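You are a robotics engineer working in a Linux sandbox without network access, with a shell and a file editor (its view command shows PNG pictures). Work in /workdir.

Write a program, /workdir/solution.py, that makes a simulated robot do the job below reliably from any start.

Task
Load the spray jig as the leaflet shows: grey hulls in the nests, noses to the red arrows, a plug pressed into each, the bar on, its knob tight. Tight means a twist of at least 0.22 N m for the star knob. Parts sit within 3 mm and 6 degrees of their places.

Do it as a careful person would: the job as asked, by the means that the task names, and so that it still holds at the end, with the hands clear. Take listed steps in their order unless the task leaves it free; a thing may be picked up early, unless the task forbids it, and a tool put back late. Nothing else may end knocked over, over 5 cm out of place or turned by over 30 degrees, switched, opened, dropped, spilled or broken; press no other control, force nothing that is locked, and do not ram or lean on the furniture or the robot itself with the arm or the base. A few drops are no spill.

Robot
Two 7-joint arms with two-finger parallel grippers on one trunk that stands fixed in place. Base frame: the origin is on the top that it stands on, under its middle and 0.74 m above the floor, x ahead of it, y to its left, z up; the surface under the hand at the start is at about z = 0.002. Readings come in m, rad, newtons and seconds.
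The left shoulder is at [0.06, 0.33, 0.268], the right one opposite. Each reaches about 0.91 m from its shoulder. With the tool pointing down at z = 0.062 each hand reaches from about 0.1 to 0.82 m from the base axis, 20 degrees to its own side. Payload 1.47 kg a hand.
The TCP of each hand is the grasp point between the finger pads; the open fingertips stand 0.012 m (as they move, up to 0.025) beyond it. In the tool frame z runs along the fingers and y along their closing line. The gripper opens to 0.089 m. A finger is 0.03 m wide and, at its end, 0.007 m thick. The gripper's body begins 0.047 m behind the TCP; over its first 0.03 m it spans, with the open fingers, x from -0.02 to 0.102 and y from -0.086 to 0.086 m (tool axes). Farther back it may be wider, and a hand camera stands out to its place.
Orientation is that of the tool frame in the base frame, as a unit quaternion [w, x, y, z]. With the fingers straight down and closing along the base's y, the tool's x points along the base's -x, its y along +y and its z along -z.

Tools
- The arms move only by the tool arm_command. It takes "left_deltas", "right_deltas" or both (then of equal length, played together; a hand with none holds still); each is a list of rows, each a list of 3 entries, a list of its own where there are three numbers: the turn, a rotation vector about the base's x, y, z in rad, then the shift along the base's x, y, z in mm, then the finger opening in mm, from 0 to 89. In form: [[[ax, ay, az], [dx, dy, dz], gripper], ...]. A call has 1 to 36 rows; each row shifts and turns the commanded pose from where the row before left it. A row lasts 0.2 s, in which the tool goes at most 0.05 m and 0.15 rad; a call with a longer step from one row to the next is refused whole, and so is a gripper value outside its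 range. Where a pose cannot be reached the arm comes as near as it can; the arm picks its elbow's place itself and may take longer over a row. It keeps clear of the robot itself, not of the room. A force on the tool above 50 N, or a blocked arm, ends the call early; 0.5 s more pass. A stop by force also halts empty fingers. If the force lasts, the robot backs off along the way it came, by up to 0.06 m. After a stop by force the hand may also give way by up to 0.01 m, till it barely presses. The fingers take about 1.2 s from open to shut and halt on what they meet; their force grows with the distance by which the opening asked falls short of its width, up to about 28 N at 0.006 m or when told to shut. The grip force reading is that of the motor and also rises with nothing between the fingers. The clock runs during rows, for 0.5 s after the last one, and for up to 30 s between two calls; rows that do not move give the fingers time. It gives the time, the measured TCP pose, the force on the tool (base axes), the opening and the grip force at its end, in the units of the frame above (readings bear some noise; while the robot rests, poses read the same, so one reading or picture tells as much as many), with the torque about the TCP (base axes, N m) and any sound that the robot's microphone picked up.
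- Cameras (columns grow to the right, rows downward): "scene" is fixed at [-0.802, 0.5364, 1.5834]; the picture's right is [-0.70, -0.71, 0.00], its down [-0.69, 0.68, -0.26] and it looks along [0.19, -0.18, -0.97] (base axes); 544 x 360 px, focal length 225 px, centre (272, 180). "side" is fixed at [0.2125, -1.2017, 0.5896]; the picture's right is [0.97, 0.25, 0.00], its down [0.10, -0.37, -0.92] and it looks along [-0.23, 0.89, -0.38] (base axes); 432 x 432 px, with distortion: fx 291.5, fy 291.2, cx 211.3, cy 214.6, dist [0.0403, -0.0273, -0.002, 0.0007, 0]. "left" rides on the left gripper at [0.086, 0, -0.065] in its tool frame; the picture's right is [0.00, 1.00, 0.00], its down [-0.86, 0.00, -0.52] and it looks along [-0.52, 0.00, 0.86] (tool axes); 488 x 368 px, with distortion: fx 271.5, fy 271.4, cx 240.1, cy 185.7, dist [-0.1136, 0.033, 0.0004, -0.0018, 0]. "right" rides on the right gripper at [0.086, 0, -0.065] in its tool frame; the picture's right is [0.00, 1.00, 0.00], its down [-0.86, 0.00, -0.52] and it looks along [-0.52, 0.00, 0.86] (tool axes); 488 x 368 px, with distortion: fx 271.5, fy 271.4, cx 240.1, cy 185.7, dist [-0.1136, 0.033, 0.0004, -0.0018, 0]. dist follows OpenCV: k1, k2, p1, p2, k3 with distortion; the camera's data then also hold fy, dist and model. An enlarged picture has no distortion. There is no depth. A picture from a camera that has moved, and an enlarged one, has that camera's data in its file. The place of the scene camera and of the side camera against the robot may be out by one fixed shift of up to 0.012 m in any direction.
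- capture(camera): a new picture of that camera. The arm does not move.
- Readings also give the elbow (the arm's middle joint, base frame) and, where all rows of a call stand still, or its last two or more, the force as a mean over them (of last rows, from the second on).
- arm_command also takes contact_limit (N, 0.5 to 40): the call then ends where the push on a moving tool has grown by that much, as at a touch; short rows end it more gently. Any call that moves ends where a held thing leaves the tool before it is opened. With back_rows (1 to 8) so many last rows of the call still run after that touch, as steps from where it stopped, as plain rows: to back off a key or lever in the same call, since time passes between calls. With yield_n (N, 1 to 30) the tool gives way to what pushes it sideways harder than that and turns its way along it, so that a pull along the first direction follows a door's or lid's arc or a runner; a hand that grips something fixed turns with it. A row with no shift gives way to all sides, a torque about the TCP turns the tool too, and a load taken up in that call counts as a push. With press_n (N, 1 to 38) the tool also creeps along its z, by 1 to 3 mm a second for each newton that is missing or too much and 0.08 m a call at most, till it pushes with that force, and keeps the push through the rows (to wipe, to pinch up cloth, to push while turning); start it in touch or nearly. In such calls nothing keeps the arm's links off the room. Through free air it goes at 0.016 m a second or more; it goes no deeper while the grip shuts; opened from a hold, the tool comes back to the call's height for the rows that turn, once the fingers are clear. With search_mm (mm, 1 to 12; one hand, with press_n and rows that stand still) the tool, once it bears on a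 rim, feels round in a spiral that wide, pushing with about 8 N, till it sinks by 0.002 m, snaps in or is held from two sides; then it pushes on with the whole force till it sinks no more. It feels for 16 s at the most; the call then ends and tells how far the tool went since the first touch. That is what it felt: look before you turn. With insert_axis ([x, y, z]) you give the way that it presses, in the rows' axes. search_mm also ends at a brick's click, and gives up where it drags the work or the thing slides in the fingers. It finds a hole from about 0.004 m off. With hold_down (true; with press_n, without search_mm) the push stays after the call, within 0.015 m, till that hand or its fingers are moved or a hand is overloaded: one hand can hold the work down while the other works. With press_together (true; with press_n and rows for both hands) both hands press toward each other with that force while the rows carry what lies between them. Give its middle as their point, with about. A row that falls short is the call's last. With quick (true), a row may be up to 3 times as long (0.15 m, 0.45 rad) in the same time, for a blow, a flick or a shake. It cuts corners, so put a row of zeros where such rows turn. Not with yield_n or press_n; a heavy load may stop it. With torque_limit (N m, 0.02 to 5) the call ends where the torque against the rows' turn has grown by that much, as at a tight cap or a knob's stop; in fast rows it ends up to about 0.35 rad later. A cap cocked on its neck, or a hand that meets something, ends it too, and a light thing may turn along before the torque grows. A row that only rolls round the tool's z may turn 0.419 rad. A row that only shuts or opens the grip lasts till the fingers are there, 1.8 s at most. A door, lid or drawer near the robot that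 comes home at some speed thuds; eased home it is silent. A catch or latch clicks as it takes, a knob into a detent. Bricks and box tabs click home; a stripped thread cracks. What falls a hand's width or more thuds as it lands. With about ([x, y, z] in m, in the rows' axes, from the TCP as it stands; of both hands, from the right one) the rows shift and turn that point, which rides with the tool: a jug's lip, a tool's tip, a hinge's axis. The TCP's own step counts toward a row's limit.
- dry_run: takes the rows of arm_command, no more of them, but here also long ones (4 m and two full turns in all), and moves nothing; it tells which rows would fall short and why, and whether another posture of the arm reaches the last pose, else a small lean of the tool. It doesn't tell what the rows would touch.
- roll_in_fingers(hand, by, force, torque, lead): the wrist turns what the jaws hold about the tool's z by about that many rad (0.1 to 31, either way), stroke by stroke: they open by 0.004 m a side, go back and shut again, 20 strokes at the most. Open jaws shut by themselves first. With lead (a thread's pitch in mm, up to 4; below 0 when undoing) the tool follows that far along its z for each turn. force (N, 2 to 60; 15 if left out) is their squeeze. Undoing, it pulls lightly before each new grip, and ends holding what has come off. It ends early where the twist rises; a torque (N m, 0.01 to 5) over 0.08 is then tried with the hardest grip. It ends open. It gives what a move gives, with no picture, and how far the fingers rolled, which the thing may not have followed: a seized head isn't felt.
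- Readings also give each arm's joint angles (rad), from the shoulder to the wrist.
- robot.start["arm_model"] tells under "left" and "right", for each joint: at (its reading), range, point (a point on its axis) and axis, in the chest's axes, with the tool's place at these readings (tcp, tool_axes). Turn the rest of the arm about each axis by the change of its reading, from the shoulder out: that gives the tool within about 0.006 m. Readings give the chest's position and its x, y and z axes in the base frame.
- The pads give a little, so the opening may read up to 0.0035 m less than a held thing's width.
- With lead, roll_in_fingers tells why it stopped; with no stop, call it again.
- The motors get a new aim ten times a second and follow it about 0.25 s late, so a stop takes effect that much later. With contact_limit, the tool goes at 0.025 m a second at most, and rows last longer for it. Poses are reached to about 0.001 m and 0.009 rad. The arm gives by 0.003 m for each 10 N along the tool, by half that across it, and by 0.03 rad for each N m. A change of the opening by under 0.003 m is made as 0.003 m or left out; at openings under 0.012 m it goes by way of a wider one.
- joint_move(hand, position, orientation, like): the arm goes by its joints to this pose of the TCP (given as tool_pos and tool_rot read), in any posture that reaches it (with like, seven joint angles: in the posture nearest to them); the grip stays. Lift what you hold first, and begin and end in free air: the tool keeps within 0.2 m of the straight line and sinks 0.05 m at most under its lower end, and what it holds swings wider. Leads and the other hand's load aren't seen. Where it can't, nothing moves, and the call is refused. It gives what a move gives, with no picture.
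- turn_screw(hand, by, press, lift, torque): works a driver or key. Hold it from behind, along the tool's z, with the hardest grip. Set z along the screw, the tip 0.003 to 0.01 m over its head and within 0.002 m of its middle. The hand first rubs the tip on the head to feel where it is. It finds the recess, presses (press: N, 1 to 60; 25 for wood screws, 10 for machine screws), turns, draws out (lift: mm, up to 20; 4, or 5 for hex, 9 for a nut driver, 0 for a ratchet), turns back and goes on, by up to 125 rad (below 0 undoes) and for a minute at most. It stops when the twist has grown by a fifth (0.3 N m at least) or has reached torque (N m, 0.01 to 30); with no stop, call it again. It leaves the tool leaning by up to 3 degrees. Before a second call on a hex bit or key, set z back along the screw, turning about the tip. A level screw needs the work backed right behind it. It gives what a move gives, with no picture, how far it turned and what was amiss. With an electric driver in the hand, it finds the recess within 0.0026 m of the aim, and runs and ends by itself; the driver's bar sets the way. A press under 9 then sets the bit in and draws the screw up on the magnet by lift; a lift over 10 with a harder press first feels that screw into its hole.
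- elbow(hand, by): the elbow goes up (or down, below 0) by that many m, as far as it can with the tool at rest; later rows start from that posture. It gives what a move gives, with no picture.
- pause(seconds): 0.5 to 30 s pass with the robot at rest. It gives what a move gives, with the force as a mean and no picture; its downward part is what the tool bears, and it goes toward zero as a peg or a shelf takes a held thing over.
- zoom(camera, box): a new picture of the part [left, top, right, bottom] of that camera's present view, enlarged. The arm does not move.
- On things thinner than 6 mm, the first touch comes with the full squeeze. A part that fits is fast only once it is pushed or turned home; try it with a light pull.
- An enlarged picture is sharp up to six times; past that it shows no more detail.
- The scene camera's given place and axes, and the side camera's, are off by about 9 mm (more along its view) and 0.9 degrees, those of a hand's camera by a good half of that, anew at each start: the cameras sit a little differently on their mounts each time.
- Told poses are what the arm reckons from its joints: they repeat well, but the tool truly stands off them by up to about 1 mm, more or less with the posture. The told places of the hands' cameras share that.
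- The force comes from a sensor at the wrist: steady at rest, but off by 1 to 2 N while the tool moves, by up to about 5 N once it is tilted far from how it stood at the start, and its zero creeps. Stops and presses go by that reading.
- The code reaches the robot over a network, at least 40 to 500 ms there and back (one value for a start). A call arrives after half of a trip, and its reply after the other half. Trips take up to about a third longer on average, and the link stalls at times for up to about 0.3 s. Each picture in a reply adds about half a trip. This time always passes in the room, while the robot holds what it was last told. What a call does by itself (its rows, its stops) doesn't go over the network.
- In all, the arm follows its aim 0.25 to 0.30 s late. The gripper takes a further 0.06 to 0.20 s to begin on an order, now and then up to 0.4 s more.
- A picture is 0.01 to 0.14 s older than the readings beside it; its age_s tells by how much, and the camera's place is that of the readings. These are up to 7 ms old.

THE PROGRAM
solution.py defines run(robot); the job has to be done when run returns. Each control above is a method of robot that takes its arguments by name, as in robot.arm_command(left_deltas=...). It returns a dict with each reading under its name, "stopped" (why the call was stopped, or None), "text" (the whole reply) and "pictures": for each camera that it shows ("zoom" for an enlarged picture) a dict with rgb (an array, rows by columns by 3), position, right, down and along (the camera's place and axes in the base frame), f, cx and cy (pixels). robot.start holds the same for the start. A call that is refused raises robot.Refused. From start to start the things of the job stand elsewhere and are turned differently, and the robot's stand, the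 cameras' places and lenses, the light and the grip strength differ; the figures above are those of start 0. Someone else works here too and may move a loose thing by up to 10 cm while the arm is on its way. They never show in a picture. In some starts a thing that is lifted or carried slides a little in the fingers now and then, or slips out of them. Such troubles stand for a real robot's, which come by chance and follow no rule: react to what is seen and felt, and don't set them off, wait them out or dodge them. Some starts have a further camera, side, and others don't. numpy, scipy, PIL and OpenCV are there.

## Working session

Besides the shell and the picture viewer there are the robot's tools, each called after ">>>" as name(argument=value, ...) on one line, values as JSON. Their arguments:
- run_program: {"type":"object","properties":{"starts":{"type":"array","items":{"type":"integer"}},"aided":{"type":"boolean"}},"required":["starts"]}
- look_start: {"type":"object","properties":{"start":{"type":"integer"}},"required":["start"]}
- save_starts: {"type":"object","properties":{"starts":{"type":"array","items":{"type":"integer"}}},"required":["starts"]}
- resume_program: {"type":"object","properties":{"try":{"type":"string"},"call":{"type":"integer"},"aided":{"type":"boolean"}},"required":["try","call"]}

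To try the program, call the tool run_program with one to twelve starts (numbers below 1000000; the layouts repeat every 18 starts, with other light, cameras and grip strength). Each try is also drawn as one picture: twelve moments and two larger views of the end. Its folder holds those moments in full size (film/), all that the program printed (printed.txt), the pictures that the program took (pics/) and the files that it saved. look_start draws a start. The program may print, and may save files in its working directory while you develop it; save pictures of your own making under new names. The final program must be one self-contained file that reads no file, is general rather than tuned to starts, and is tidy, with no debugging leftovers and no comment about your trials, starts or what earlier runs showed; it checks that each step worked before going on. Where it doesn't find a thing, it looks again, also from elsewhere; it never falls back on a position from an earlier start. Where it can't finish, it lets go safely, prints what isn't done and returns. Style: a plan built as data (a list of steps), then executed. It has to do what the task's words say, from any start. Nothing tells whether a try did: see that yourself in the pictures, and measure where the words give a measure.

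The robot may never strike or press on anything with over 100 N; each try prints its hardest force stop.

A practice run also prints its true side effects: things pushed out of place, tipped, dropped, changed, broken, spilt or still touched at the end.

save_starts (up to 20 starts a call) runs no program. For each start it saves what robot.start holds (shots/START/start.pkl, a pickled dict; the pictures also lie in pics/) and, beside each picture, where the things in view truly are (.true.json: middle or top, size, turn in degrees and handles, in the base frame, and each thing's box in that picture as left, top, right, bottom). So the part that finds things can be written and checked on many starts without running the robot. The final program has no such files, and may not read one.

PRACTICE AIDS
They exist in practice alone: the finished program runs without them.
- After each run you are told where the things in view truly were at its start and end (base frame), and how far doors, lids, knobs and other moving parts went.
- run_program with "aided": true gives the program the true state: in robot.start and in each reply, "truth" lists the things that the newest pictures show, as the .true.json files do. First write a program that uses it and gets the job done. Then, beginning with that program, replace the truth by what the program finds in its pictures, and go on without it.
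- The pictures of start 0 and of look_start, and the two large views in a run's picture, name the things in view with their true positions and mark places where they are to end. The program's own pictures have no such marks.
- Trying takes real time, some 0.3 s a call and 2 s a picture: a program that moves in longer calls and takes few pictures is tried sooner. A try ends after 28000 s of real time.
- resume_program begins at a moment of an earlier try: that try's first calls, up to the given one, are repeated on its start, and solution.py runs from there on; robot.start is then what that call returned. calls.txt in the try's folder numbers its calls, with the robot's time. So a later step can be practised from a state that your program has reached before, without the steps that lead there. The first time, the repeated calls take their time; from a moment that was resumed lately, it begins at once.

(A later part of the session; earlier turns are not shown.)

```bash
cd /workdir && cat src/a_geometry.py src/b_view.py src/c_fit.py src/d_shapes.py
```

```text
"""Load the spray jig: four hulls, a plug in each, the clamp bar, the star knob.

Everything is found with the hand cameras. Each camera's mount is first calibrated on the
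jig's red arrows; parts are then located by fitting models of their edges to the pictures.
Lengths are in m and angles in rad; a pose is a 4 x 4 matrix in the base frame.
"""
from collections import namedtuple
from contextlib import suppress
from dataclasses import dataclass
from itertools import compress, islice, permutations, product

import cv2
import numpy as np
from scipy.ndimage import gaussian_filter1d
from scipy.optimize import least_squares
from scipy.spatial.transform import Rotation

MM = 0.001
DEG = np.pi / 180
UP = np.array([0.0, 0.0, 1.0])


class Trouble(Exception):
    """A move or a check did not work out; the step may be tried again."""


# ---------------------------------------------------------------- geometry

def turn(x=0.0, y=0.0, z=0.0):
    """The rotation matrix of a rotation vector."""
    return Rotation.from_rotvec([x, y, z]).as_matrix()


def frame(position=(0, 0, 0), axes=np.eye(3)):
    pose = np.eye(4)
    pose[:3, :3], pose[:3, 3] = axes, position
    return pose


def raised(pose, by, way=UP):
    return frame(way * by) @ pose


def carry(pose, points):
    """Points given in a pose's own frame, in the frame that the pose is given in."""
    return np.asarray(points, float) @ pose[:3, :3].T + pose[:3, 3]


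def unit(vectors):
    return vectors / np.maximum(np.linalg.norm(vectors, axis=-1, keepdims=True), 1e-12)


def wrap(angle):
    return (angle + np.pi) % (2 * np.pi) - np.pi


def heading(vector):
    return np.arctan2(vector[1], vector[0])


def toward(angle):
    return np.array([np.cos(angle), np.sin(angle), 0.0])


def tilt(pose):
    """How far a pose's z leans from straight up."""
    return np.arccos(np.clip(pose[2, 2], -1, 1))


def upright(pose):
    return pose[2, 2] > 1 - 1e-9


def angle_between(a, b):
    return Rotation.from_matrix(a[:3, :3].T @ b[:3, :3]).magnitude()


def between(a, b, share):
    """The pose that share of the way from a to b."""
    spin = Rotation.from_matrix(b[:3, :3] @ a[:3, :3].T).as_rotvec()
    return frame(a[:3, 3] + share * (b - a)[:3, 3], turn(*share * spin) @ a[:3, :3])


def apart(a, b):
    """The level distance between two points."""
    return np.hypot(a[0] - b[0], a[1] - b[1])


def ring(radius, z, count=48, lobe=0.0):
    """Points round the z axis; `lobe` is the height of six lobes, two of them along y."""
    angle = np.arange(count) * 2 * np.pi / count
    radius = radius - lobe * np.cos(6 * angle)
    return np.c_[radius * np.cos(angle), radius * np.sin(angle), np.full(count, z)]


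def box(xs, ys, zs):
    return np.array([(x, y, z) for x in xs for y in ys for z in zs], float)


# ---------------------------------------------------------------- pictures

PAD_HALF = 16 * MM                              # half the width of a finger
CREAM = np.array([182.0, 178.0, 170.0])         # pictures are scaled to give the jig this colour
CHANNELS = {"light": (0.3, 0.5, 0.2), "dark": (0, -1, 0),
            "red": (1, -0.5, -0.5), "blue": (-0.5, -0.5, 1)}


def fingertip(opening):
    """How far the fingertips stand beyond the TCP; they swing on 55 mm links."""
    return np.sqrt(0.055 ** 2 - (opening / 2 - 0.009) ** 2) - 0.030


def finger_blocks(opening):
    """The corners of the fingers and their links, as convex blocks in the tool frame."""
    tip, half = fingertip(opening), opening / 2
    for side in (-1, 1):
        pad = box((-PAD_HALF, PAD_HALF), (half, half + 0.007), (tip - 0.042, tip))
        back = box((-0.009, 0.009), (half + 0.007, half + 0.013), (tip - 0.042, tip - 0.008))
        joint = box((-PAD_HALF, PAD_HALF), (half, half + 0.016), (tip - 0.052, tip - 0.042))
        knuckle = box((-0.008, 0.008), (half / 2 + 0.04, half / 2 + 0.063), (-0.06, -0.048))
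        for block in (np.r_[pad, back], np.r_[joint, knuckle]):
            yield block * (1, side, 1)


class View:
    """A picture of a hand camera, with that camera's pose in the tool frame and its gains."""

    def __init__(self, picture, tool, opening, camera, gains):
        self.rgb = np.float32(picture["rgb"] * gains)
        self.focal = np.array([picture["f"], picture.get("fy", picture["f"])])
        self.middle = np.array([picture["cx"], picture["cy"]]) - 0.5
        self.lens = np.array(picture.get("dist", np.zeros(5)), float)
        self.tool, self.opening = tool, opening
        self.channels = {name: self.rgb @ np.float32(mix) for name, mix in CHANNELS.items()}
        self.remount(camera)

    def remount(self, camera):
        self.pose = self.tool @ camera
        self.eye = self.pose[:3, 3]
        self._free = None

    def project(self, points):
        local = (points - self.eye) @ self.pose[:3, :3]
        depth = np.maximum(local[..., 2], 1e-3)
        x, y = np.clip(local[..., 0] / depth, -3, 3), np.clip(local[..., 1] / depth, -3, 3)
        k1, k2, p1, p2, k3 = self.lens
        r2 = x * x + y * y
        radial = 1 + r2 * (k1 + r2 * (k2 + r2 * k3))
        bent = np.stack([x * radial + 2 * p1 * x * y + p2 * (r2 + 2 * x * x),
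                         y * radial + 2 * p2 * x * y + p1 * (r2 + 2 * y * y)], axis=-1)
        return bent * self.focal + self.middle

    def cast(self, pixels, z):
        """Where the pixels' rays meet the level z."""
        flat = (np.asarray(pixels, float).reshape(-1, 1, 2) - self.middle) / self.focal
        flat = cv2.undistortPointsIter(flat, np.eye(3), self.lens, None, None, (3, 20, 1e-9))
        rays = np.c_[flat[:, 0], np.ones(len(flat))] @ self.pose[:3, :3].T
        return self.eye + rays * (z - self.eye[2]) / np.minimum(rays[:, 2:], -1e-3)

    def sample(self, image, points):
        """An image of this view's size, read at a grid of points in space."""
        pixels = self.project(points).astype(np.float32)
        return cv2.remap(image, pixels[..., 0], pixels[..., 1], cv2.INTER_LINEAR)

    def cover(self, pose, solids):
        """A mask of the pixels that convex solids at a pose cover."""
        mask = np.zeros(self.rgb.shape[:2], np.uint8)
        for solid in solids:
            corners = np.clip(self.project(carry(pose, solid)), -2000, 2000)
            cv2.fillConvexPoly(mask, cv2.convexHull(np.int32(16 * corners)), 1, shift=4)
        return mask

    @property
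    def free(self):
        """1 where the picture shows the room, 0 at its border and on the hand's fingers."""
        if self._free is None:
            fingers = self.cover(self.tool, finger_blocks(self.opening))
            self._free = np.float32(np.pad(1 - fingers[2:-2, 2:-2], 2))
        return self._free

    def shows(self, points):
        return self.sample(self.free, np.reshape(points, (1, -1, 3)))[0] > 0.99

    def plan(self, z, cell=1 * MM, span=0.36):
        """The picture as seen from above on the level z: (points, colours, where known)."""
        middle = self.cast([np.array(self.rgb.shape[1::-1]) / 2], z)[0]
        steps = np.arange(-span, span, cell)
        points = np.stack(np.meshgrid(middle[0] + steps, middle[1] + steps, [z]), axis=-1)[:, :, 0]
        return points, self.sample(self.rgb, points), self.sample(self.free, points) > 0.99


def is_red(rgb):
    return rgb[..., 0] > 1.35 * np.maximum(rgb[..., 1], rgb[..., 2]) + 6


def is_blue(rgb):
    return (rgb[..., 2] > 1.5 * rgb[..., 0] + 10) & (rgb[..., 2] > 1.2 * rgb[..., 1] + 4)


def is_green(rgb):
    return (rgb[..., 1] > 1.15 * rgb[..., 0] + 2) & (rgb[..., 1] > 1.04 * rgb[..., 2])


def is_plain(rgb):
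    return ~(is_red(rgb) | is_green(rgb) | is_blue(rgb))


def is_black(rgb):
    return is_plain(rgb) & (rgb.max(axis=-1) < 95)


def is_grey(rgb):
    """Primer is darker than the table and cooler than the jig, also where that is in shadow."""
    red, green, blue = np.moveaxis(rgb / CREAM, -1, 0)
    return is_plain(rgb) & ((green < 0.3) | (green < 0.9) & (blue > 1.025 * red))


def disc(size):
    return cv2.getStructuringElement(cv2.MORPH_ELLIPSE, (size, size))


def patches(mask, least, most):
    """The connected patches of a mask with an area in that range, each as its indices."""
    count, labels, stats, _ = cv2.connectedComponentsWithStats(mask.astype(np.uint8))
    for label in range(1, count):
        left, top, width, height, area = stats[label]
        if least <= area <= most:
            rows, columns = np.nonzero(labels[top:top + height, left:left + width] == label)
            yield rows + top, columns + left


# ---------------------------------------------------------------- fitting shapes to pictures

# Edge points, each with the direction along the edge and the one across it. A "line" is thin
# and dark, a "hole" is dark on its inner side, an "outline" is a solid's edge against the room.
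Edges = namedtuple("Edges", "kind points along across")
# How far along its normal each edge point was found, and by how much blur may swell it.
Measured = namedtuple("Measured", "points normals offsets swell found")


def straights(kind, segments, z, spacing=2 * MM):
    """Level edges between points given in mm; an outline runs anticlockwise."""
    points, along = [], []
    for start, end in np.array(segments, float) * MM:
        count = max(2, round(np.linalg.norm(end - start) / spacing))
        points += [(*point, z) for point in np.linspace(start, end, count)]
        along += [(*unit(end - start), 0)] * count
    return Edges(kind, np.array(points), np.array(along), np.cross(along, UP))


def holes(radius, z, xs=(0,)):
    outward = np.tile(ring(1, 0, round(radius * 6000)), (len(xs), 1))
    middles = np.repeat([(x, 0, z) for x in xs], len(outward) // len(xs), axis=0)
    return Edges("hole", middles + radius * outward, np.cross(UP, outward), outward)


def outlines(solids, view):
    """The edges that convex solids, given as point clouds, show against their background."""
    pixels = [view.project(solid).astype(np.float32) for solid in solids]
    corners = [cv2.convexHull(shown, returnPoints=False)[:, 0] for shown in pixels]
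    for index, solid in enumerate(solids):
        loop = solid[np.r_[corners[index], corners[index][0]]]
        way = np.r_[0, np.cumsum(np.linalg.norm(np.diff(loop, axis=0), axis=1))]
        stations = np.arange(0.5 * MM, way[-1], max(1.2 * MM, way[-1] / 250))
        side = np.searchsorted(way, stations) - 1
        along = unit(loop[side + 1] - loop[side])
        points = loop[side] + along * (stations - way[side])[:, None]
        keep = np.ones(len(points), bool)
        for other in set(range(len(solids))) - {index}:
            polygon = pixels[other][corners[other]]
            keep &= [cv2.pointPolygonTest(polygon, tuple(pixel), True) < -1
                     for pixel in view.project(points)]
        if keep.any():
            across = np.cross(along, points - view.eye)
            yield Edges("outline", points[keep], along[keep], across[keep])


def faces(pose, view):
    """Whether a part at that pose has its top toward the camera."""
    return unit(view.eye - pose[:3, 3]) @ pose[:3, 2] > 0.3


def edges_in_view(shape, pose, view):
    """The edges of a shape at that pose which face the camera."""
    if not shape.marks:
        yield from outlines([carry(pose, solid) for solid in shape.solids], view)
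    elif faces(pose, view):
        for kind, points, along, across in shape.marks:
            points, axes = carry(pose, points), pose[:3, :3].T
            along, across = along @ axes, across @ axes
            near = np.sum(across * unit(view.eye - points), axis=1) > -0.25
            keep = near | (kind != "hole")
            if keep.any():
                yield Edges(kind, points[keep], along[keep], across[keep])


def measure(shape, edges, view, reach):
    """Search across each edge point for the edge itself."""
    rays = edges.points - view.eye
    normals = unit(np.cross(edges.along, rays))
    normals *= np.sign(np.sum(normals * edges.across, axis=1))[:, None]
    blur = max(np.median(np.linalg.norm(rays, axis=1)) / view.focal[0], 0.25 * MM)
    step = blur / 2
    count = int(reach / step) + 1
    offsets = np.arange(-count - 6, count + 7) * step
    grid = edges.points[:, None] + offsets[:, None] * normals[:, None]
    image = view.channels[shape.colour if edges.kind == "outline" else "light"]
    profile = np.mean([view.sample(image, grid + shift * edges.along[:, None])
                       for shift in (-0.6 * MM, 0, 0.6 * MM)], axis=0)
    if edges.kind == "line":
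        response, least = 4 * gaussian_filter1d(profile, 2, order=2), 0.4
    else:
        sign = 1 if edges.kind == "hole" else -1
        response, least = 2 * sign * gaussian_filter1d(profile, 2, order=1), 2.5
    free = view.sample(view.free, grid) > 0.99
    response = np.where(free[:, :-6] & free[:, 6:], response[:, 3:-3], 0)[:, 2:-2]
    offsets = offsets[5:-5]
    best = 1 + np.argmax((response * np.exp(-0.3 * (offsets / reach) ** 2))[:, 1:-1], axis=1)
    before, peak, after = (response[np.arange(len(best)), best + k] for k in (-1, 0, 1))
    fine = np.clip((before - after) / np.minimum(2 * (before - 2 * peak + after), -1e-6), -1, 1)
    shown = free[:, count + 3] & free[:, count + 9]
    found = (peak > least) & (peak >= 0.9 * np.maximum(before, after))
    swell = np.full(len(best), blur * (edges.kind == "outline"))
    columns = edges.points, normals, offsets[best] + fine * step, swell, found
    return Measured(*(column[shown] for column in columns))


def measure_all(shape, pose, views, reach):
    parts = [measure(shape, edges, view, reach) for view in views
             for edges in edges_in_view(shape, pose, view)]
    empty = np.zeros((0, 3)), np.zeros((0, 3)), np.zeros(0), np.zeros(0), np.zeros(0, bool)
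    return Measured(*(np.concatenate(column) for column in zip(empty, *parts)))


def agreement(shape, pose, view):
    """The share of a shape's visible edges that the picture shows where the pose has them.
    Each kind of edge counts the same."""
    slack = 0.35 * MM + 0.4 * np.linalg.norm(pose[:3, 3] - view.eye) / view.focal[0]
    hits = {}
    for edges in edges_in_view(shape, pose, view):
        seen = measure(shape, edges, view, 2 * MM)
        hits.setdefault(edges.kind, []).extend(seen.found & (abs(seen.offsets) < slack))
    return np.mean([sum(kind) / max(len(kind), 20) for kind in hits.values()] or [0])


def fit(shape, pose, views, slack, axes=np.eye(3), reach=4 * MM):
    """Refine a pose. `slack` is how far it may be off along and about each of `axes`."""
    slack, total = np.array(slack), np.zeros(6)
    for reach in (reach, reach, 3 * MM, 2 * MM, 1.5 * MM, 1.5 * MM):
        seen = measure_all(shape, pose, views, reach)
        points, normals, offsets, swell, _ = (column[seen.found] for column in seen)
        pivot = carry(pose, shape.middle)
        slope = np.c_[normals @ axes, np.cross(points - pivot, normals) @ axes] * slack
        slope, change = np.c_[slope, swell], np.zeros(7)
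        for scale in (reach, reach / 2, reach / 4, reach / 4):
            weight = 1 / (1 + ((offsets - slope @ change) / scale) ** 2) ** 2 / (1 * MM) ** 2
            change = np.linalg.solve(slope.T * weight @ slope + np.eye(7),
                                     slope.T * weight @ offsets - np.r_[total, 0])
        total += change[:6]
        shift, spin = (change[:6] * slack).reshape(2, 3) @ axes.T
        pose = frame(pivot + shift, turn(*spin)) @ frame(-pivot) @ pose
    return pose


# ---------------------------------------------------------------- the parts and the jig

@dataclass(eq=False)
class Shape:
    """A part as the cameras see it. Its origin is on its underside, on its hole or axis."""
    name: str
    solids: list            # convex point clouds
    tint: object            # tells which pixels have its colour
    colour: str             # the channel in which its outline stands out, if any
    marks: list             # Edges on its top; without any, it is known by its outline
    period: float           # the turn about z after which it looks the same; 0 if it is round

    @property
    def points(self):
        return np.vstack(self.solids)

    @property
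    def cloud(self):
        """Points all through the box that holds it."""
        spans = zip(self.points.min(axis=0), self.points.max(axis=0))
        return box(*(np.linspace(low, high, 2 + int((high - low) / 0.012)) for low, high in spans))

    @property
    def size(self):
        return np.ptp(self.points, axis=0)

    @property
    def middle(self):
        return self.points.min(axis=0) + self.size / 2

    def about_middle(self, axes):
        """The change of pose that turns it about its middle."""
        return frame(self.middle, axes) @ frame(-self.middle)


DECK = 21.5 * MM
GROOVES = ([((-50, y), (22, y)) for y in (-18, 18)] + [((-38.2, -15), (-38.2, 15))]
           + [((x, 19 * side), (x, 23 * side))
              for x in (-43, -31.2, -16.3, -3.3, 10.5) for side in (-1, 1)])
PROFILE = [(-42, 0), (28, 0), (41, 8), (45, 16), (25, 21.5), (-55, 21.5), (-53, 8)]    # nose along x
HULL = Shape("hull", [np.array([(x, y, z) for x, z in PROFILE for y in (-24.7, 24.7)]) * MM],
             is_grey, None, [holes(10.7 * MM, DECK), straights("line", GROOVES, DECK)], 2 * np.pi)
PLUG = Shape("plug", [np.r_[ring(0.0118, 0.018), ring(0.0128, 0.017), ring(0.0128, 0.0063)],
                      np.r_[ring(0.0102, 0.006), ring(0.0100, 0.004), ring(0.0083, 0)]],
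             is_red, "red", [], 0)
BAR_RIM = [((-178, -10), (178, -10)), ((180, -8), (180, 8)),
           ((178, 10), (-178, 10)), ((-180, 8), (-180, -8))]
BAR = Shape("bar", [box((x, x + 0.06), (-0.01, 0.01), (0, 0.012)) for x in np.linspace(-0.18, 0.12, 6)],
            is_blue, "blue",
            [holes(4.9 * MM, 0.012, (-0.1685, 0, 0.1685)),
             straights("outline", BAR_RIM, 0.012, 4 * MM)], np.pi)
KNOB = Shape("knob", [np.r_[ring(0.0159, 0.021, lobe=0.0011), ring(0.0171, 0.019, lobe=0.0012),
                            ring(0.0171, 0.008, lobe=0.0012)],
                      np.r_[ring(0.0092, 0.008), ring(0.0092, 0)]], is_black, "dark", [], np.pi / 3)

# The jig's frame is on the table under the stud, with x pointing as the arrows do.
FLOOR = 3 * MM              # loose parts lie on the table, the mat or a tray: this high, +- 3 mm
PLATE = 10 * MM
NESTS = (-0.120, -0.046, 0.046, 0.120)
ARROWS = np.array([(0.053, y, PLATE) for y in NESTS])
POSTS = np.array([(0, -0.1685, 0.059), (0, 0, 0.064), (0, 0.1685, 0.059)])
LEAFLET = -0.165            # the nearest that its front edge comes
WALL = -0.595               # the wall on one side of the bench
BOXES = 0.58                # where the boxes and the label feeder on its other side begin
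# Until the jig has been seen, the arms move as if the wall and the leaflet were this near.
CRAMPED = frame((0.31, -0.05, 0), turn(z=np.pi))
```

```bash
cd /workdir && cat src/e_find.py src/e_tumbled.py src/f_room.py; cat build.py devtail.py ed.py L S
```

```text
# ---------------------------------------------------------------- finding things in a picture

def spot_arrows(view):
    """The middles of the small red triangles on the level of the jig's plate."""
    points, rgb, known = view.plan(PLATE)
    redness = rgb @ np.float32(CHANNELS["red"])
    for rows, columns in patches(is_red(rgb) & known, 90, 330):
        top, left = max(rows.min() - 4, 0), max(columns.min() - 4, 0)
        window = np.s_[top:rows.max() + 5, left:columns.max() + 5]
        if known[window].all():
            low, high = np.percentile(redness[window], (20, 95))
            weight = np.clip((redness[window] - low) / (high - low) - 0.25, 0, 0.5)
            yield np.tensordot(weight, points[window], 2) / weight.sum()


def spot_jig(view):
    """The jig's pose and its four arrows as the view has them, or None."""
    arrows = np.array(list(spot_arrows(view)))
    for a, b in permutations(arrows, 2):
        pose = frame(axes=turn(z=heading(b - a) - np.pi / 2))
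        pose[:3, 3] = (a + b) / 2 - carry(pose, ARROWS).mean(axis=0)
        gaps = np.linalg.norm(carry(pose, ARROWS)[:, None] - arrows, axis=2)
        if gaps.min(axis=1).max() < 8 * MM:
            beyond = view.sample(view.rgb, carry(pose, ARROWS + (0.03, 0, 0))[None])
            behind = view.sample(view.rgb, carry(pose, ARROWS - (0.03, 0, 0))[None])
            if is_green(beyond).sum() > is_green(behind).sum():
                return pose, arrows[gaps.argmin(axis=1)]
    return None


def groove_depth(view, poses):
    """How clearly the picture shows the grooves of a hull's deck at each of these poses."""
    grooves = HULL.marks[1]
    grids = [np.array([carry(pose, grooves.points + shift * grooves.across) for pose in poses])
             for shift in (-2 * MM, 0, 2 * MM)]
    side, groove, other = (view.sample(view.channels["light"], grid) for grid in grids)
    shown = view.sample(view.free, grids[1]) > 0.99
    return np.mean(np.clip(np.minimum(side, other) - groove, -5, 10) * shown, axis=1)


def spot_hulls(view):
    """A hull is a dark hole amid grey; the grooves on its deck tell how it is turned."""
    points, rgb, known = view.plan(FLOOR + DECK)
    light = rgb @ np.float32(CHANNELS["light"])
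    dark = light < 0.5 * cv2.morphologyEx(light, cv2.MORPH_CLOSE, np.ones((25, 25)))
    dark = cv2.morphologyEx(np.uint8(dark & known), cv2.MORPH_OPEN, disc(11))
    for patch in patches(dark, 200, 520):
        hole = points[patch].mean(axis=0) - (0, 0, DECK)
        rim = view.sample(view.rgb, hole + ring(0.015, DECK)[None])
        if np.mean(is_blue(rim) | is_green(rim)) < 0.15:
            poses = [frame(hole, turn(z=yaw * DEG)) for yaw in np.arange(0, 360, 1.5)]
            best = poses[np.argmax(groove_depth(view, poses))]
            yield [best, best @ frame(axes=turn(z=np.pi))]


def spot_plugs(view):
    points, rgb, known = view.plan(FLOOR + 0.012)
    for patch in patches(is_red(rgb) & known, 330, 1500):
        yield [frame(points[patch].mean(axis=0) - (0, 0, 0.012))]


def spot_bars(view):
    """The bar is a long blue strip; of its ends, only one need be in view."""
    points, rgb, known = view.plan(FLOOR + 0.008, span=0.45)
    blue = np.uint8(is_blue(rgb) & known)
    wide = cv2.morphologyEx(blue, cv2.MORPH_OPEN, np.ones((41, 41)))
    wide = cv2.dilate(wide, np.ones((31, 31))) | cv2.dilate(np.uint8(~known), np.ones((9, 9)))
    for patch in patches(blue > wide, 2500, 16000):
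        strip = points[patch] - (0, 0, 0.008)
        middle = strip.mean(axis=0)
        along = np.linalg.svd(strip - middle, full_matrices=False)[2][0]
        low, high = np.percentile((strip - middle) @ along, (0.3, 99.7))
        if high - low > 0.15 and len(strip) * MM ** 2 > 0.014 * (high - low):
            yield [frame(middle + shift * along, turn(z=heading(along)))
                   for shift in (low + 0.18, high - 0.18)]


def spot_knobs(view):
    points, rgb, known = view.plan(FLOOR + 0.014)
    dark = cv2.morphologyEx(np.uint8(is_black(rgb) & known), cv2.MORPH_CLOSE, disc(5))
    for patch in patches(cv2.morphologyEx(dark, cv2.MORPH_OPEN, disc(25)), 600, 2600):
        middle = points[patch].mean(axis=0) - (0, 0, 0.014)
        yield [frame(middle, turn(z=yaw * DEG)) for yaw in (0, 20, 40)]


SPOTTERS = {HULL: spot_hulls, PLUG: spot_plugs, BAR: spot_bars, KNOB: spot_knobs}


def lying(shape):
    """The slack for fitting a part that stands on the bench."""
    return 5 * MM, 5 * MM, 2 * MM, 0, 0, 0.1 * bool(shape.period)


def sight(shape, view):
    """The poses of all parts of that shape which a view shows standing upright."""
    for guesses in SPOTTERS[shape](view):
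        poses = [fit(shape, guess, [view], lying(shape)) for guess in guesses]
        scores = [agreement(shape, pose, view) for pose in poses]
        best = np.argmax(groove_depth(view, poses) if shape is HULL else scores)
        if scores[best] > 0.5:
            yield poses[best]
# ---------------------------------------------------------------- parts that lie anyhow

def evidence(shape, view, others):
    """An image that is 1 where a view has a part's colour and -1 where not. It is 0 where the
    fingers hide the room, and where one of the others, each (pose, solids), gives that colour."""
    image = np.where(shape.tint(cv2.GaussianBlur(view.rgb, (0, 0), 0.7)), 1, -1) * view.free
    for other in others:
        image[(cv2.dilate(view.cover(*other), disc(5)) > 0) & (image > 0)] = 0
    return np.float32(image)


def is_crisp(view, mask):
    """Tells a grey thing from a soft shadow."""
    fine, coarse = (cv2.GaussianBlur(view.channels["light"], (0, 0), blur) for blur in (1, 3))
    return mask.any() and np.median((abs(fine - coarse) / (coarse + 10))[mask > 0]) > 0.015


def spot_blobs(shape, view, image):
    """(clearness, rough pose) wherever such an image has a patch of about the part's size."""
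    points, _, _ = view.plan(FLOOR + 0.015, 2 * MM)
    plan = view.sample(image, points)
    length, width, height = shape.size
    steps = np.arange(-length / 2 - 0.02, length / 2 + 0.021, 2 * MM)
    yaws = np.arange(0, np.pi, 0.012 / length) if length > 2 * width else [0]
    scores = []
    for yaw in yaws:
        x, y, _ = abs(box(steps, steps, [0])[:, [1, 0, 2]] @ turn(z=yaw)).T
        core = (x < 0.42 * length) & (y < 0.35 * (width + height) / 2)
        around = (x < length / 2 + 0.016) & (y < width / 2 + 0.016) & (y > width / 2 + 0.006)
        kernel = (core / core.sum() - 0.5 * around / around.sum()).reshape(len(steps), -1)
        scores.append(cv2.filter2D(plan, -1, kernel, borderType=cv2.BORDER_CONSTANT))
    best = np.max(scores, axis=0)
    while best.max() > (1.15 if shape is BAR else 0.9):
        peak = np.unravel_index(best.argmax(), best.shape)
        yaw = yaws[np.argmax([score[peak] for score in scores])]
        pose = frame(points[peak], turn(z=yaw)) @ frame(-shape.middle)
        if shape is not HULL or is_crisp(view, view.cover(pose, shape.solids)):
            yield best.max(), pose
        x, y, _ = np.moveaxis(abs((points - points[peak]) @ turn(z=yaw)), -1, 0)
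        best[(x < 0.7 * length) & (y < 0.5 * width + 0.008)] = 0


def tally(shape, pose, views, images):
    """The sum of the evidence within a part's silhouettes, and their area."""
    masks = [view.cover(pose, shape.solids) for view in views]
    areas = [cv2.countNonZero(mask) for mask in masks]
    return np.dot([cv2.mean(*pair)[0] for pair in zip(images, masks)], areas), sum(areas)


def climb(shape, pose, score, freedoms):
    """Shift a part, and with six freedoms turn it too, for as long as that raises a score."""
    levers = np.r_[1, 1, 1, np.hypot(*(np.roll(shape.size, k) for k in (1, 2))) / 2]
    best = score(pose)
    for step in (4 * MM, 2 * MM, 1 * MM):
        moves = [sign * step * row for row in np.diag(1 / levers)[:freedoms] for sign in (1, -1)]
        moves = [shape.about_middle(turn(*move[3:])) @ frame(move[:3]) for move in moves]
        for _ in range(6):
            start = pose
            for move in moves:
                if (value := score(pose @ move)) > best:
                    best, pose = value, pose @ move
            if pose is start:
                break
    return pose


def resolve(shape, rough, views, images):
    """The pose of a part that the first view shows at a rough one, or None if it is no such part."""
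    def score(pose):
        return tally(shape, pose, views, images)[0]

    def merit(pose):
        edged = [view for view in views if faces(pose, view) or not shape.marks]
        edges = sum(agreement(shape, pose, view) - 0.45 for view in edged)
        return min(score(pose) / area, 1) + edges / len(views)

    middle = carry(rough, shape.middle)
    along = [frame(views[0].cast(views[0].project(middle), z)[0] - middle) @ rough
             for z in np.arange(0.008, 0.08, 0.005)]
    pose = climb(shape, max(along, key=score), score, 3)
    area = tally(shape, pose, views, images)[1]
    pitches = np.linspace(-1, 1, 5) * np.arcsin(min(0.032 / shape.size[0], 1))
    turns = [turn(z=yaw) @ turn(x=roll * DEG) @ turn(y=pitch) for pitch in pitches
             for roll in range(0, 360, 45) for yaw in ((0, np.pi) if shape is HULL else (0,))]
    poses = [climb(shape, pose @ shape.about_middle(axes), score, 3) for axes in turns]
    poses += [climb(shape, pose, score, 6) for pose in sorted(poses, key=score)[-8:]]
    slack = *[3 * MM] * 3, *(6 * MM / shape.size[[1, 0, 0]] * (1, 1, bool(shape.period)))
    for keep in (8, 1):
        poses = [fit(shape, pose, views, slack, pose[:3, :3], 5 * MM) for pose in poses]
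        poses = sorted(poses, key=merit)[-keep:]
    best = poses[0]
    if tilt(best) < 15 * DEG:
        level = frame(carry(best, shape.middle), turn(z=heading(best[:3, 0]))) @ frame(-shape.middle)
        level = fit(shape, level, views, lying(shape))
        best = level if merit(level) > merit(best) - 0.05 else best
    return best if merit(best) > (0.4 if shape is HULL else 0.7) else None
# ---------------------------------------------------------------- room to move

# A box in its own frame, grown by a radius all round.
Block = namedtuple("Block", "pose low high radius", defaults=(0,))


def block_of(shape, pose):
    return Block(pose, shape.points.min(axis=0), shape.points.max(axis=0))


def column(pose, height, radius):
    return Block(pose, (0, 0, -radius), (0, 0, height - radius), radius)


def rod(start, end, radius):
    spin = Rotation.align_vectors([end - start], [UP])[0].as_matrix()
    return Block(frame(start, spin), (0, 0, 0), (0, 0, np.linalg.norm(end - start)), radius)


MAST = [Block(frame(), (-0.02, -0.02, 0), (0.02, 0.02, 0.05), 0.03),
        Block(frame(), (-0.1, -0.04, 0.075), (0.082, 0.04, 0.112)),
        column(frame((0, 0, 0.11), turn(y=-14 * DEG)), 0.8, 0.022)]


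def fixtures(jig):
    """The robot's mast, the jig, the slope of the leaflet behind it and what flanks the bench."""
    posts = [column(jig @ frame((0, y, 0)), z + 2 * MM, 7 * MM) for _, y, z in POSTS]
    slope = jig @ frame((LEAFLET, 0, 0), turn(y=-30 * DEG))
    return MAST + posts + [Block(jig, (-0.07, -0.185, 0), (0.065, 0.185, PLATE)),
                           Block(slope, (-0.3, -0.29, 0), (0, 0.29, 0.31)),
                           Block(jig, (-1, -2, -1), (1, WALL, 2)),
                           Block(jig, (-1, BOXES, -1), (1, 2, 0.08))]


def clearances(points, blocks):
    """Each point's distance to the nearest block; it is below zero inside one."""
    least = np.full(len(points), np.inf)
    for pose, low, high, radius in blocks:
        local = (points - pose[:3, 3]) @ pose[:3, :3]
        out = np.maximum(low - local, local - high)
        distance = np.linalg.norm(np.maximum(out, 0), axis=1) + np.minimum(out.max(axis=1), 0)
        least = np.minimum(least, distance - radius)
    return least


def finger_points(opening):
    """Points all over the fingers, in the tool frame."""
    tip, half, span = fingertip(opening), opening / 2, np.linspace
    finger = np.r_[box(span(-PAD_HALF, PAD_HALF, 5), (half, half + 0.007), span(tip - 0.04, tip, 6)),
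                   box((-0.009, 0, 0.009), [half + 0.013], span(tip - 0.05, tip - 0.008, 6))]
    return np.r_[finger, finger * (1, -1, 1)]


def body_points(opening):
    """Points all over the gripper's links and body, its camera and the wrist."""
    span, knuckle = np.linspace, opening / 2 + 0.042
    return np.r_[box((-0.012, 0.012), span(-knuckle, knuckle, 11), [-0.048]),
                 box(span(-0.02, 0.102, 9), span(-0.04, 0.04, 6), (-0.047, -0.08)),
                 *(ring(0.045, z, 12) for z in (-0.09, -0.13, -0.17, -0.22))]


def elbow_room(tool, opening, blocks):
    """The free distance round a hand at that pose. Its body also has to clear the trays' rims."""
    fingers, body = carry(tool, finger_points(opening)), carry(tool, body_points(opening))
    return min(clearances(np.r_[fingers, body], blocks).min(), body[:, 2].min() - 0.016)


def bare_spots(shape, spots, views):
    """(clutter, pose) for a part laid over each of these spots, in several directions. The clutter
    is how much the colour varies there in the newest view that shows it. The bar would be hard
    to make out on a blue tray."""
    length, width, _ = shape.size / 2 + (0.025, 0.02, 0)
    patch = box(np.linspace(-length, length, int(length / 0.004)), np.linspace(-width, width, 11), [0])
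    poses = [frame(spot, turn(z=yaw * DEG)) for spot in spots for yaw in range(0, 180, 30)]
    for view in reversed(views):
        if poses:
            points = np.array([carry(pose, patch) for pose in poses])
            known = view.sample(view.free, points) > 0.99
            shown = known.mean(axis=1) > 0.85
            for pose, colours, seen in compress(zip(poses, view.sample(view.rgb, points), known), shown):
                colours = colours[seen]
                spread = colours.std(axis=0).max() / (colours.mean() + 30)
                yield spread + shape.tint(colours).mean() * (shape is BAR) + 0.5 * np.mean(~seen), pose
            poses = list(compress(poses, ~shown))
import glob,sys
s='\n\n'.join(open(f).read().strip('\n')+'\n' for f in sorted(glob.glob('/workdir/src/[a-z]_*.py')))
if 'final' not in sys.argv:
    s+=open('/workdir/devtail.py').read()
    for x in sys.argv[1:]: s+='\n'+open('/workdir/'+x).read()
compile(s,'solution.py','exec')
open('/workdir/solution.py','w').write(s)
print(len(s.splitlines()),'lines')


# ======== development wrapper
import pickle as _pk, time as _tm, traceback as _tb, sys as _sys
np.set_printoptions(precision=4, suppress=True, linewidth=200)
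_run = run
_print = print
_OUT = open("dev.txt", "w")
def print(*a): _print(*a, file=_OUT, flush=True)
_LOG = []
_ST = {"n": 0, "truth": None, "t": 0}
def attitude(tool): return Rotation.from_matrix(tool[:3, :3] @ DOWN).as_euler('ZYX')
def _show(pose):
    return f"[{pose[0,3]*1000:.1f} {pose[1,3]*1000:.1f} {pose[2,3]*1000:.1f}] yaw {np.degrees(heading(pose[:3,0])):.1f} up({np.degrees(pose[0,2]):.1f},{np.degrees(pose[1,2]):.1f},{pose[2,2]:.2f})"
def _where():
    f = _sys._getframe(2); out = []
    while f:
        if f.f_code.co_name not in ("_w", "run", "<module>", "command", "call", "<lambda>", "<listcomp>", "<genexpr>") and f.f_code.co_filename == _where.__code__.co_filename: out.append(f.f_code.co_name)
        f = f.f_back
    return "<".join(out[:4])
class _Proxy:
    def __init__(s, r): s._r = r; s.start = r.start; s.Refused = r.Refused
    def __getattr__(s, k):
        f = getattr(s._r, k)
        def call(**a):
            _ST["n"] += 1
            try: r = f(**a)
            except Exception as e:
                print(f"   #{_ST['n']} {k} REFUSED {e}"); raise
            if k == "dry_run":
                if "every row is in reach" not in r["text"]: print(f"   #{_ST['n']} dry {list(a)[0][:1]} {_where()}: {r['text'][:230]!r}")
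                return r
            h = a.get("hand") or a.get("camera") or ("left" if "left_deltas" in a else "right")
            _ST["t"] = r.get("time_s", _ST["t"])
            if k in ("capture", "zoom"):
                p = dict(list(r["pictures"].values())[0]); p["rgb"] = cv2.imencode(".png", np.asarray(p["rgb"], np.uint8))[1]
                arm = [x for x in _ST["job"].arms if x.name == h][0]
                p.update(cam=h, n=_ST["n"], tag=_where(), truth=r.get("truth"), tool=arm.tool, opening=arm.opening, camera=arm.camera, gains=arm.gains, jig=arm.jig, held=arm.held and arm.held.name, grip=arm.grip)
                _LOG.append(p); _ST["truth"] = r.get("truth")
                ex = ""
                if arm.held and r.get("truth"):
                    c = [x for x in r["truth"] if x["name"].endswith(arm.held.name)]
                    if c:
                        kk = min(c, key=lambda x: np.linalg.norm(np.array(x["centre"]) - arm.tool[:3, 3]))
                        ex = f"HELD {arm.held.name} {(carry(np.linalg.inv(arm.tool), kk['centre'])*1000).round(1)} tilt {kk.get('tilt')} dyaw {np.degrees(wrap(kk['yaw']*DEG-heading(arm.tool[:3,1]))):.0f}"
                print(f"   #{_ST['n']} pic{len(_LOG)-1} {h[0]} {_where()} {ex}")
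            else:
                q = r[h + "_tool_rot"]; at = np.degrees(attitude(frame(axes=Rotation.from_quat([*q[1:], q[0]]).as_matrix()))).round(1)
                ex = {x: y for x, y in r.items() if x in ("heard", "fingers rolled", "strokes", "stops so far")}
                st = r["stopped"] and ("TOUCH" if "as much as was asked" in r["stopped"] else r["stopped"])
                print(f"   #{_ST['n']} {r['time_s']:.0f}s {h[0]} {_where()} {(np.array(r[h+'_tool_pos'])*1000).round(1)} {at} q{np.round(r[h+'_joint angles'],2)} E{(np.array(r[h+'_elbow'])*1000).round().astype(int)} F{r[h+'_contact_force']} w{r[h+'_gripper_width']*1000:.1f} {st or ''} {ex or ''}")
            return r
        return call
def _truth(shape, pose):
    T = _ST["truth"]
    if not T: return ""
    if isinstance(T, dict): T = T.get("things", [])
    c = [x for x in T if x["name"].endswith(shape.name)]
    if not c: return ""
    m = carry(pose, shape.middle + (0.001 * (shape is HULL), 0, 0))
    k = min(c, key=lambda x: np.linalg.norm(np.array(x["centre"]) - m))
    return f" | true {k['centre']} yaw {k['yaw']} tilt {k.get('tilt')} err {((m - k['centre'])*1000).round(1)}"
_fit = fit
def fit(shape, pose, views, *a, **k):
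    out = _fit(shape, pose, views, *a, **k)
    w = _sys._getframe(1).f_code.co_name
    if w not in ("sight", "<listcomp>", "_quiet"):
        print(f"      fit {w} {shape.name} x{len(views)} {_show(out)} moved {((out-pose)[:3,3]*1000).round(1)} agree {[round(float(agreement(shape,out,v)),2) for v in views]}{_truth(shape,out)}")
    return out
_sight = sight
def sight(shape, view, *a, **k):
    out = list(_sight(shape, view, *a, **k))
    for p in out: print(f"      sight {shape.name} {_show(p)} agree {agreement(shape,p,view):.2f}{_truth(shape,p)}")
    return out
_cal = calibrate
def calibrate(s, c, j):
    m, jig = _cal(s, c, j); e = []
    for view, pixel, arrow in s:
        view.remount(m); pl = carry(jig, arrow); e.append(np.linalg.norm(view.cast(pixel, pl[2])[0] - pl) * 1000)
    print("      CAL", (m[:3,3] * 1000).round(1), (Rotation.from_matrix(c[:3,:3].T@m[:3,:3]).as_rotvec()*1000).round(1), _show(jig), "res", np.round(e, 1))
    return m, jig
_res = resolve
def resolve(shape, rough, views, images):
    t = _tm.process_time(); p = _res(shape, rough, views, images)
    print(f"      RESOLVE {shape.name} x{len(views)} rough {(carry(rough, shape.middle)*1000).round()} ->", "None" if p is None else f"{_show(p)} tilt {tilt(p)/DEG:.0f}{_truth(shape, p)}", f"cpu {_tm.process_time()-t:.0f}")
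    return p
_cho = Job.choose
def _w(s, shape, parts, seat):
    t = _tm.process_time(); arm, part, g = _cho(s, shape, parts, seat)
    print(f"      CHOOSE {arm.name} {_show(part)} cost {g.cost:.1f} att {np.degrees(attitude(g.tool)).round()} w {g.width*1000:.0f}+{(g.opening-g.width)*1000:.0f} cpu {_tm.process_time()-t:.1f}")
    return arm, part, g
Job.choose = _w
_reg = Job.regard
def _w(s, arm):
    g = arm.grip; _reg(s, arm)
    if arm.grip is not g: print("      SLID", _show(arm.tool @ g), _show(arm.tool @ arm.grip))
Job.regard = _w
_prod = Job.prod
def _w(s, *a):
    r = _prod(s, *a); print(f"      PROD {r[0]*1000:.1f} {r[1]}"); return r
Job.prod = _w
_sd = Job.set_down
def _w(s, arm, tool):
    print(f"      SETDOWN {_show(tool @ arm.grip)} tilt {tilt(tool @ arm.grip)/DEG:.0f} att {np.degrees(attitude(tool)).round()}"); _sd(s, arm, tool)
Job.set_down = _w
_init = Job.__init__
def _w(s, r): _init(s, r); _ST["job"] = s
Job.__init__ = _w
def run(robot):
    t = _tm.time(); c = _tm.process_time()
    try:
        if "_before" in globals(): _before(robot)
        _run(_Proxy(robot))
    except Exception: _ST["crash"] = 1; print("CRASH", _tb.format_exc())
    finally:
        _pk.dump(_LOG, open("log.pkl", "wb"))
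        end = ("CRASHED" if _ST.get("crash") else "") + f" END real {_tm.time()-t:.0f}s cpu {_tm.process_time()-c:.0f}s robot {_ST['t']:.0f}s calls {_ST['n']} pics {len(_LOG)}"
        print(end); _print(end)
def sub(f,a,b):
    f='/workdir/src/'+f if not f.endswith('tail.py') and not f.startswith('t_') else f
    s=open(f).read(); assert s.count(a)==1,(f,s.count(a),a); open(f,'w').write(s.replace(a,b))
#!/bin/bash
# compact log: L run from to
sed -E 's/ q\[[^]]*\] E\[[^]]*\]//; s/ +/ /g; s/up\(0.0,0.0,1.00\) //; s/\[ /[/g' runs/$1*/dev.txt | sed -n "${2:-1},${3:-\$}p" | cut -c1-${W:-210}
#!/bin/bash
# summary of a run
for d in runs/$1_*; do echo "== $d $(tail -1 $d/dev.txt)"; grep -v "^ " $d/dev.txt | grep -v "^$" | grep -v "^[dD]one" | cut -c1-150; grep -c SLID $d/dev.txt | sed 's/^/   SLID /' | grep -v " 0"; done
```

```bash
cd /workdir && ls runs | tail -12; for s in 35 34; do grep -n "roll\|PROD\|insert\|touch_down" runs/031_start$s*/dev.txt | tail -14 | sed -E 's/ q\[[^]]*\] E\[[^]]*\]//; s/ +/ /g' | cut -c1-260; echo; done; grep -h "REFUSED" runs/031_*/dev.txt | cut -c1-300 | sort | uniq -c | sort -rn | head
```

```text
028_start36
028_start37
029_start28
030_start30
031_start26
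031_start28
031_start29
031_start32
031_start33
031_start34
031_start35
031_start37
389: #226 412s l feel<sink<touch_down<insert [364.5 59.3 97.6] [90.2 0.2 -0.1] F[-0.2, 0.1, -1.3] w19.9 
390: #227 416s l feel<touch_down<insert<load [364.4 60.1 70.5] [90.1 0.1 -0.1] F[-0.6, 0.0, -1.6] w19.9 TOUCH 
391: #228 pic77 l look<regard<touch_down<insert HELD bar [ 1.1 -0.6 21.5] tilt 0 dyaw 90
421: #245 448s r follow<rise_or_fall<travel<insert [229.5 202.4 115.4] [-98.9 0. 0. ] F[0.1, 0.9, -0.1] w31.9 
422: #246 450s r swing<travel<insert<load [364.6 60.4 115.8] [-120.3 -1. -0.1] F[-0.2, 1.0, 0.0] w31.9 
423: #247 pic84 r look<regard<insert<load HELD knob [-0.1 -0.3 30.8] tilt 0 dyaw 90
426: #248 453s r feel<sink<touch_down<insert [366.7 60. 110.9] [-120.3 -1. -0.1] F[-0.4, 0.8, 0.2] w31.9 
427: #249 455s r feel<touch_down<insert<load [365.5 60.3 103.5] [-120.3 -1. -0.1] F[0.0, 1.1, 1.0] w31.9 TOUCH 
428: #250 pic85 r look<regard<touch_down<insert HELD knob [ 0.1 -0.2 31.5] tilt 0 dyaw 90
430: #251 525s r roll<screw_knob<achieve [365.5 60.8 99.8] [70.1 1.3 0.2] F[-0.1, 0.6, 0.5] w48.1 {'fingers rolled': 18.675, 'strokes': 7}
431: #252 591s r roll<screw_knob<achieve [365.8 61. 97.2] [69.5 1.1 0.4] F[0.2, 0.5, 0.5] w48.1 {'fingers rolled': 15.708, 'strokes': 6}
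432: #253 627s r roll<screw_knob<achieve [365.3 59.9 96.3] [-86.1 -1.5 -0.1] F[-0.1, 0.6, 0.7] w48.1 the twist at the wrist rose to the torque asked for {'fingers rolled': 3.421, 'strokes': 4}
433: #254 640s r roll<screw_knob<achieve [365.2 60.3 96.2] [-87.1 -1.5 -0. ] F[0.0, 0.6, 0.5] w48.1 the twist at the wrist rose to the torque asked for {'fingers rolled': 0.017, 'strokes': 2}
440: PROD -0.5 

391: #238 pic78 l look<regard<insert<load HELD bar [-0.1 0.5 21.6] tilt 0 dyaw 90
393: #239 324s l feel<sink<touch_down<insert [364.9 -40.6 95.4] [89.8 0.1 0.1] F[0.4, -0.3, -2.3] w20.0 
394: #240 328s l feel<touch_down<insert<load [364.7 -40.3 69.6] [89.8 0.1 0.1] F[0.3, -0.3, -2.3] w20.0 TOUCH 
395: #241 pic79 l look<regard<touch_down<insert HELD bar [ 0.7 -0.3 20.6] tilt 0 dyaw 90
423: #257 348s l swing<travel<insert<load [366.1 -40.6 110.7] [120.3 0.2 -0.1] F[0.1, 0.1, -0.3] w32.0 
424: #258 pic86 l look<regard<insert<load HELD knob [-0.6 -0.2 22.7] tilt 0 dyaw 30
426: #259 349s l feel<sink<touch_down<insert [364.8 -40.8 101.9] [120.1 -0.1 0.1] F[0.5, -0.2, -0.3] w32.0 
427: #260 351s l feel<touch_down<insert<load [365.3 -40.6 95.2] [120.1 -0.1 -0.1] F[0.6, -0.4, 0.3] w32.0 TOUCH 
428: #261 pic87 l look<regard<touch_down<insert HELD knob [-0.6 -0. 23.2] tilt 0 dyaw 30
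430: #262 416s l roll<screw_knob<achieve [365. -39.9 92. ] [-30.6 -0.2 0.1] F[0.5, -0.2, -0.1] w48.3 {'fingers rolled': 18.326, 'strokes': 7}
431: #263 479s l roll<screw_knob<achieve [365.1 -40. 89.1] [-60.1 -0.8 0.7] F[0.3, -0.2, 0.2] w48.3 {'fingers rolled': 16.232, 'strokes': 6}
432: #264 513s l roll<screw_knob<achieve [364.8 -40.4 88.4] [95.4 0.3 -0.9] F[0.2, 0.0, 0.1] w48.3 the twist at the wrist rose to the torque asked for {'fingers rolled': 3.194, 'strokes': 4}
433: #265 526s l roll<screw_knob<achieve [364.9 -40.2 88.3] [93.8 0.4 -0.8] F[0.2, -0.2, 0.4] w48.3 the twist at the wrist rose to the torque asked for {'fingers rolled': 0.017, 'strokes': 2}
439: PROD -0.1 

      1    #268 joint_move REFUSED it found no way there; nothing moved
      1    #266 joint_move REFUSED it found no way there; nothing moved
      1    #264 joint_move REFUSED it found no way there; nothing moved
      1    #262 joint_move REFUSED it found no way there; nothing moved
      1    #260 joint_move REFUSED it found no way there; nothing moved
      1    #258 joint_move REFUSED it found no way there; nothing moved
      1    #256 joint_move REFUSED it found no way there; nothing moved
      1    #254 joint_move REFUSED it found no way there; nothing moved
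      1    #179 joint_move REFUSED it found no way there; nothing moved
      1    #177 joint_move REFUSED it found no way there; nothing moved
```

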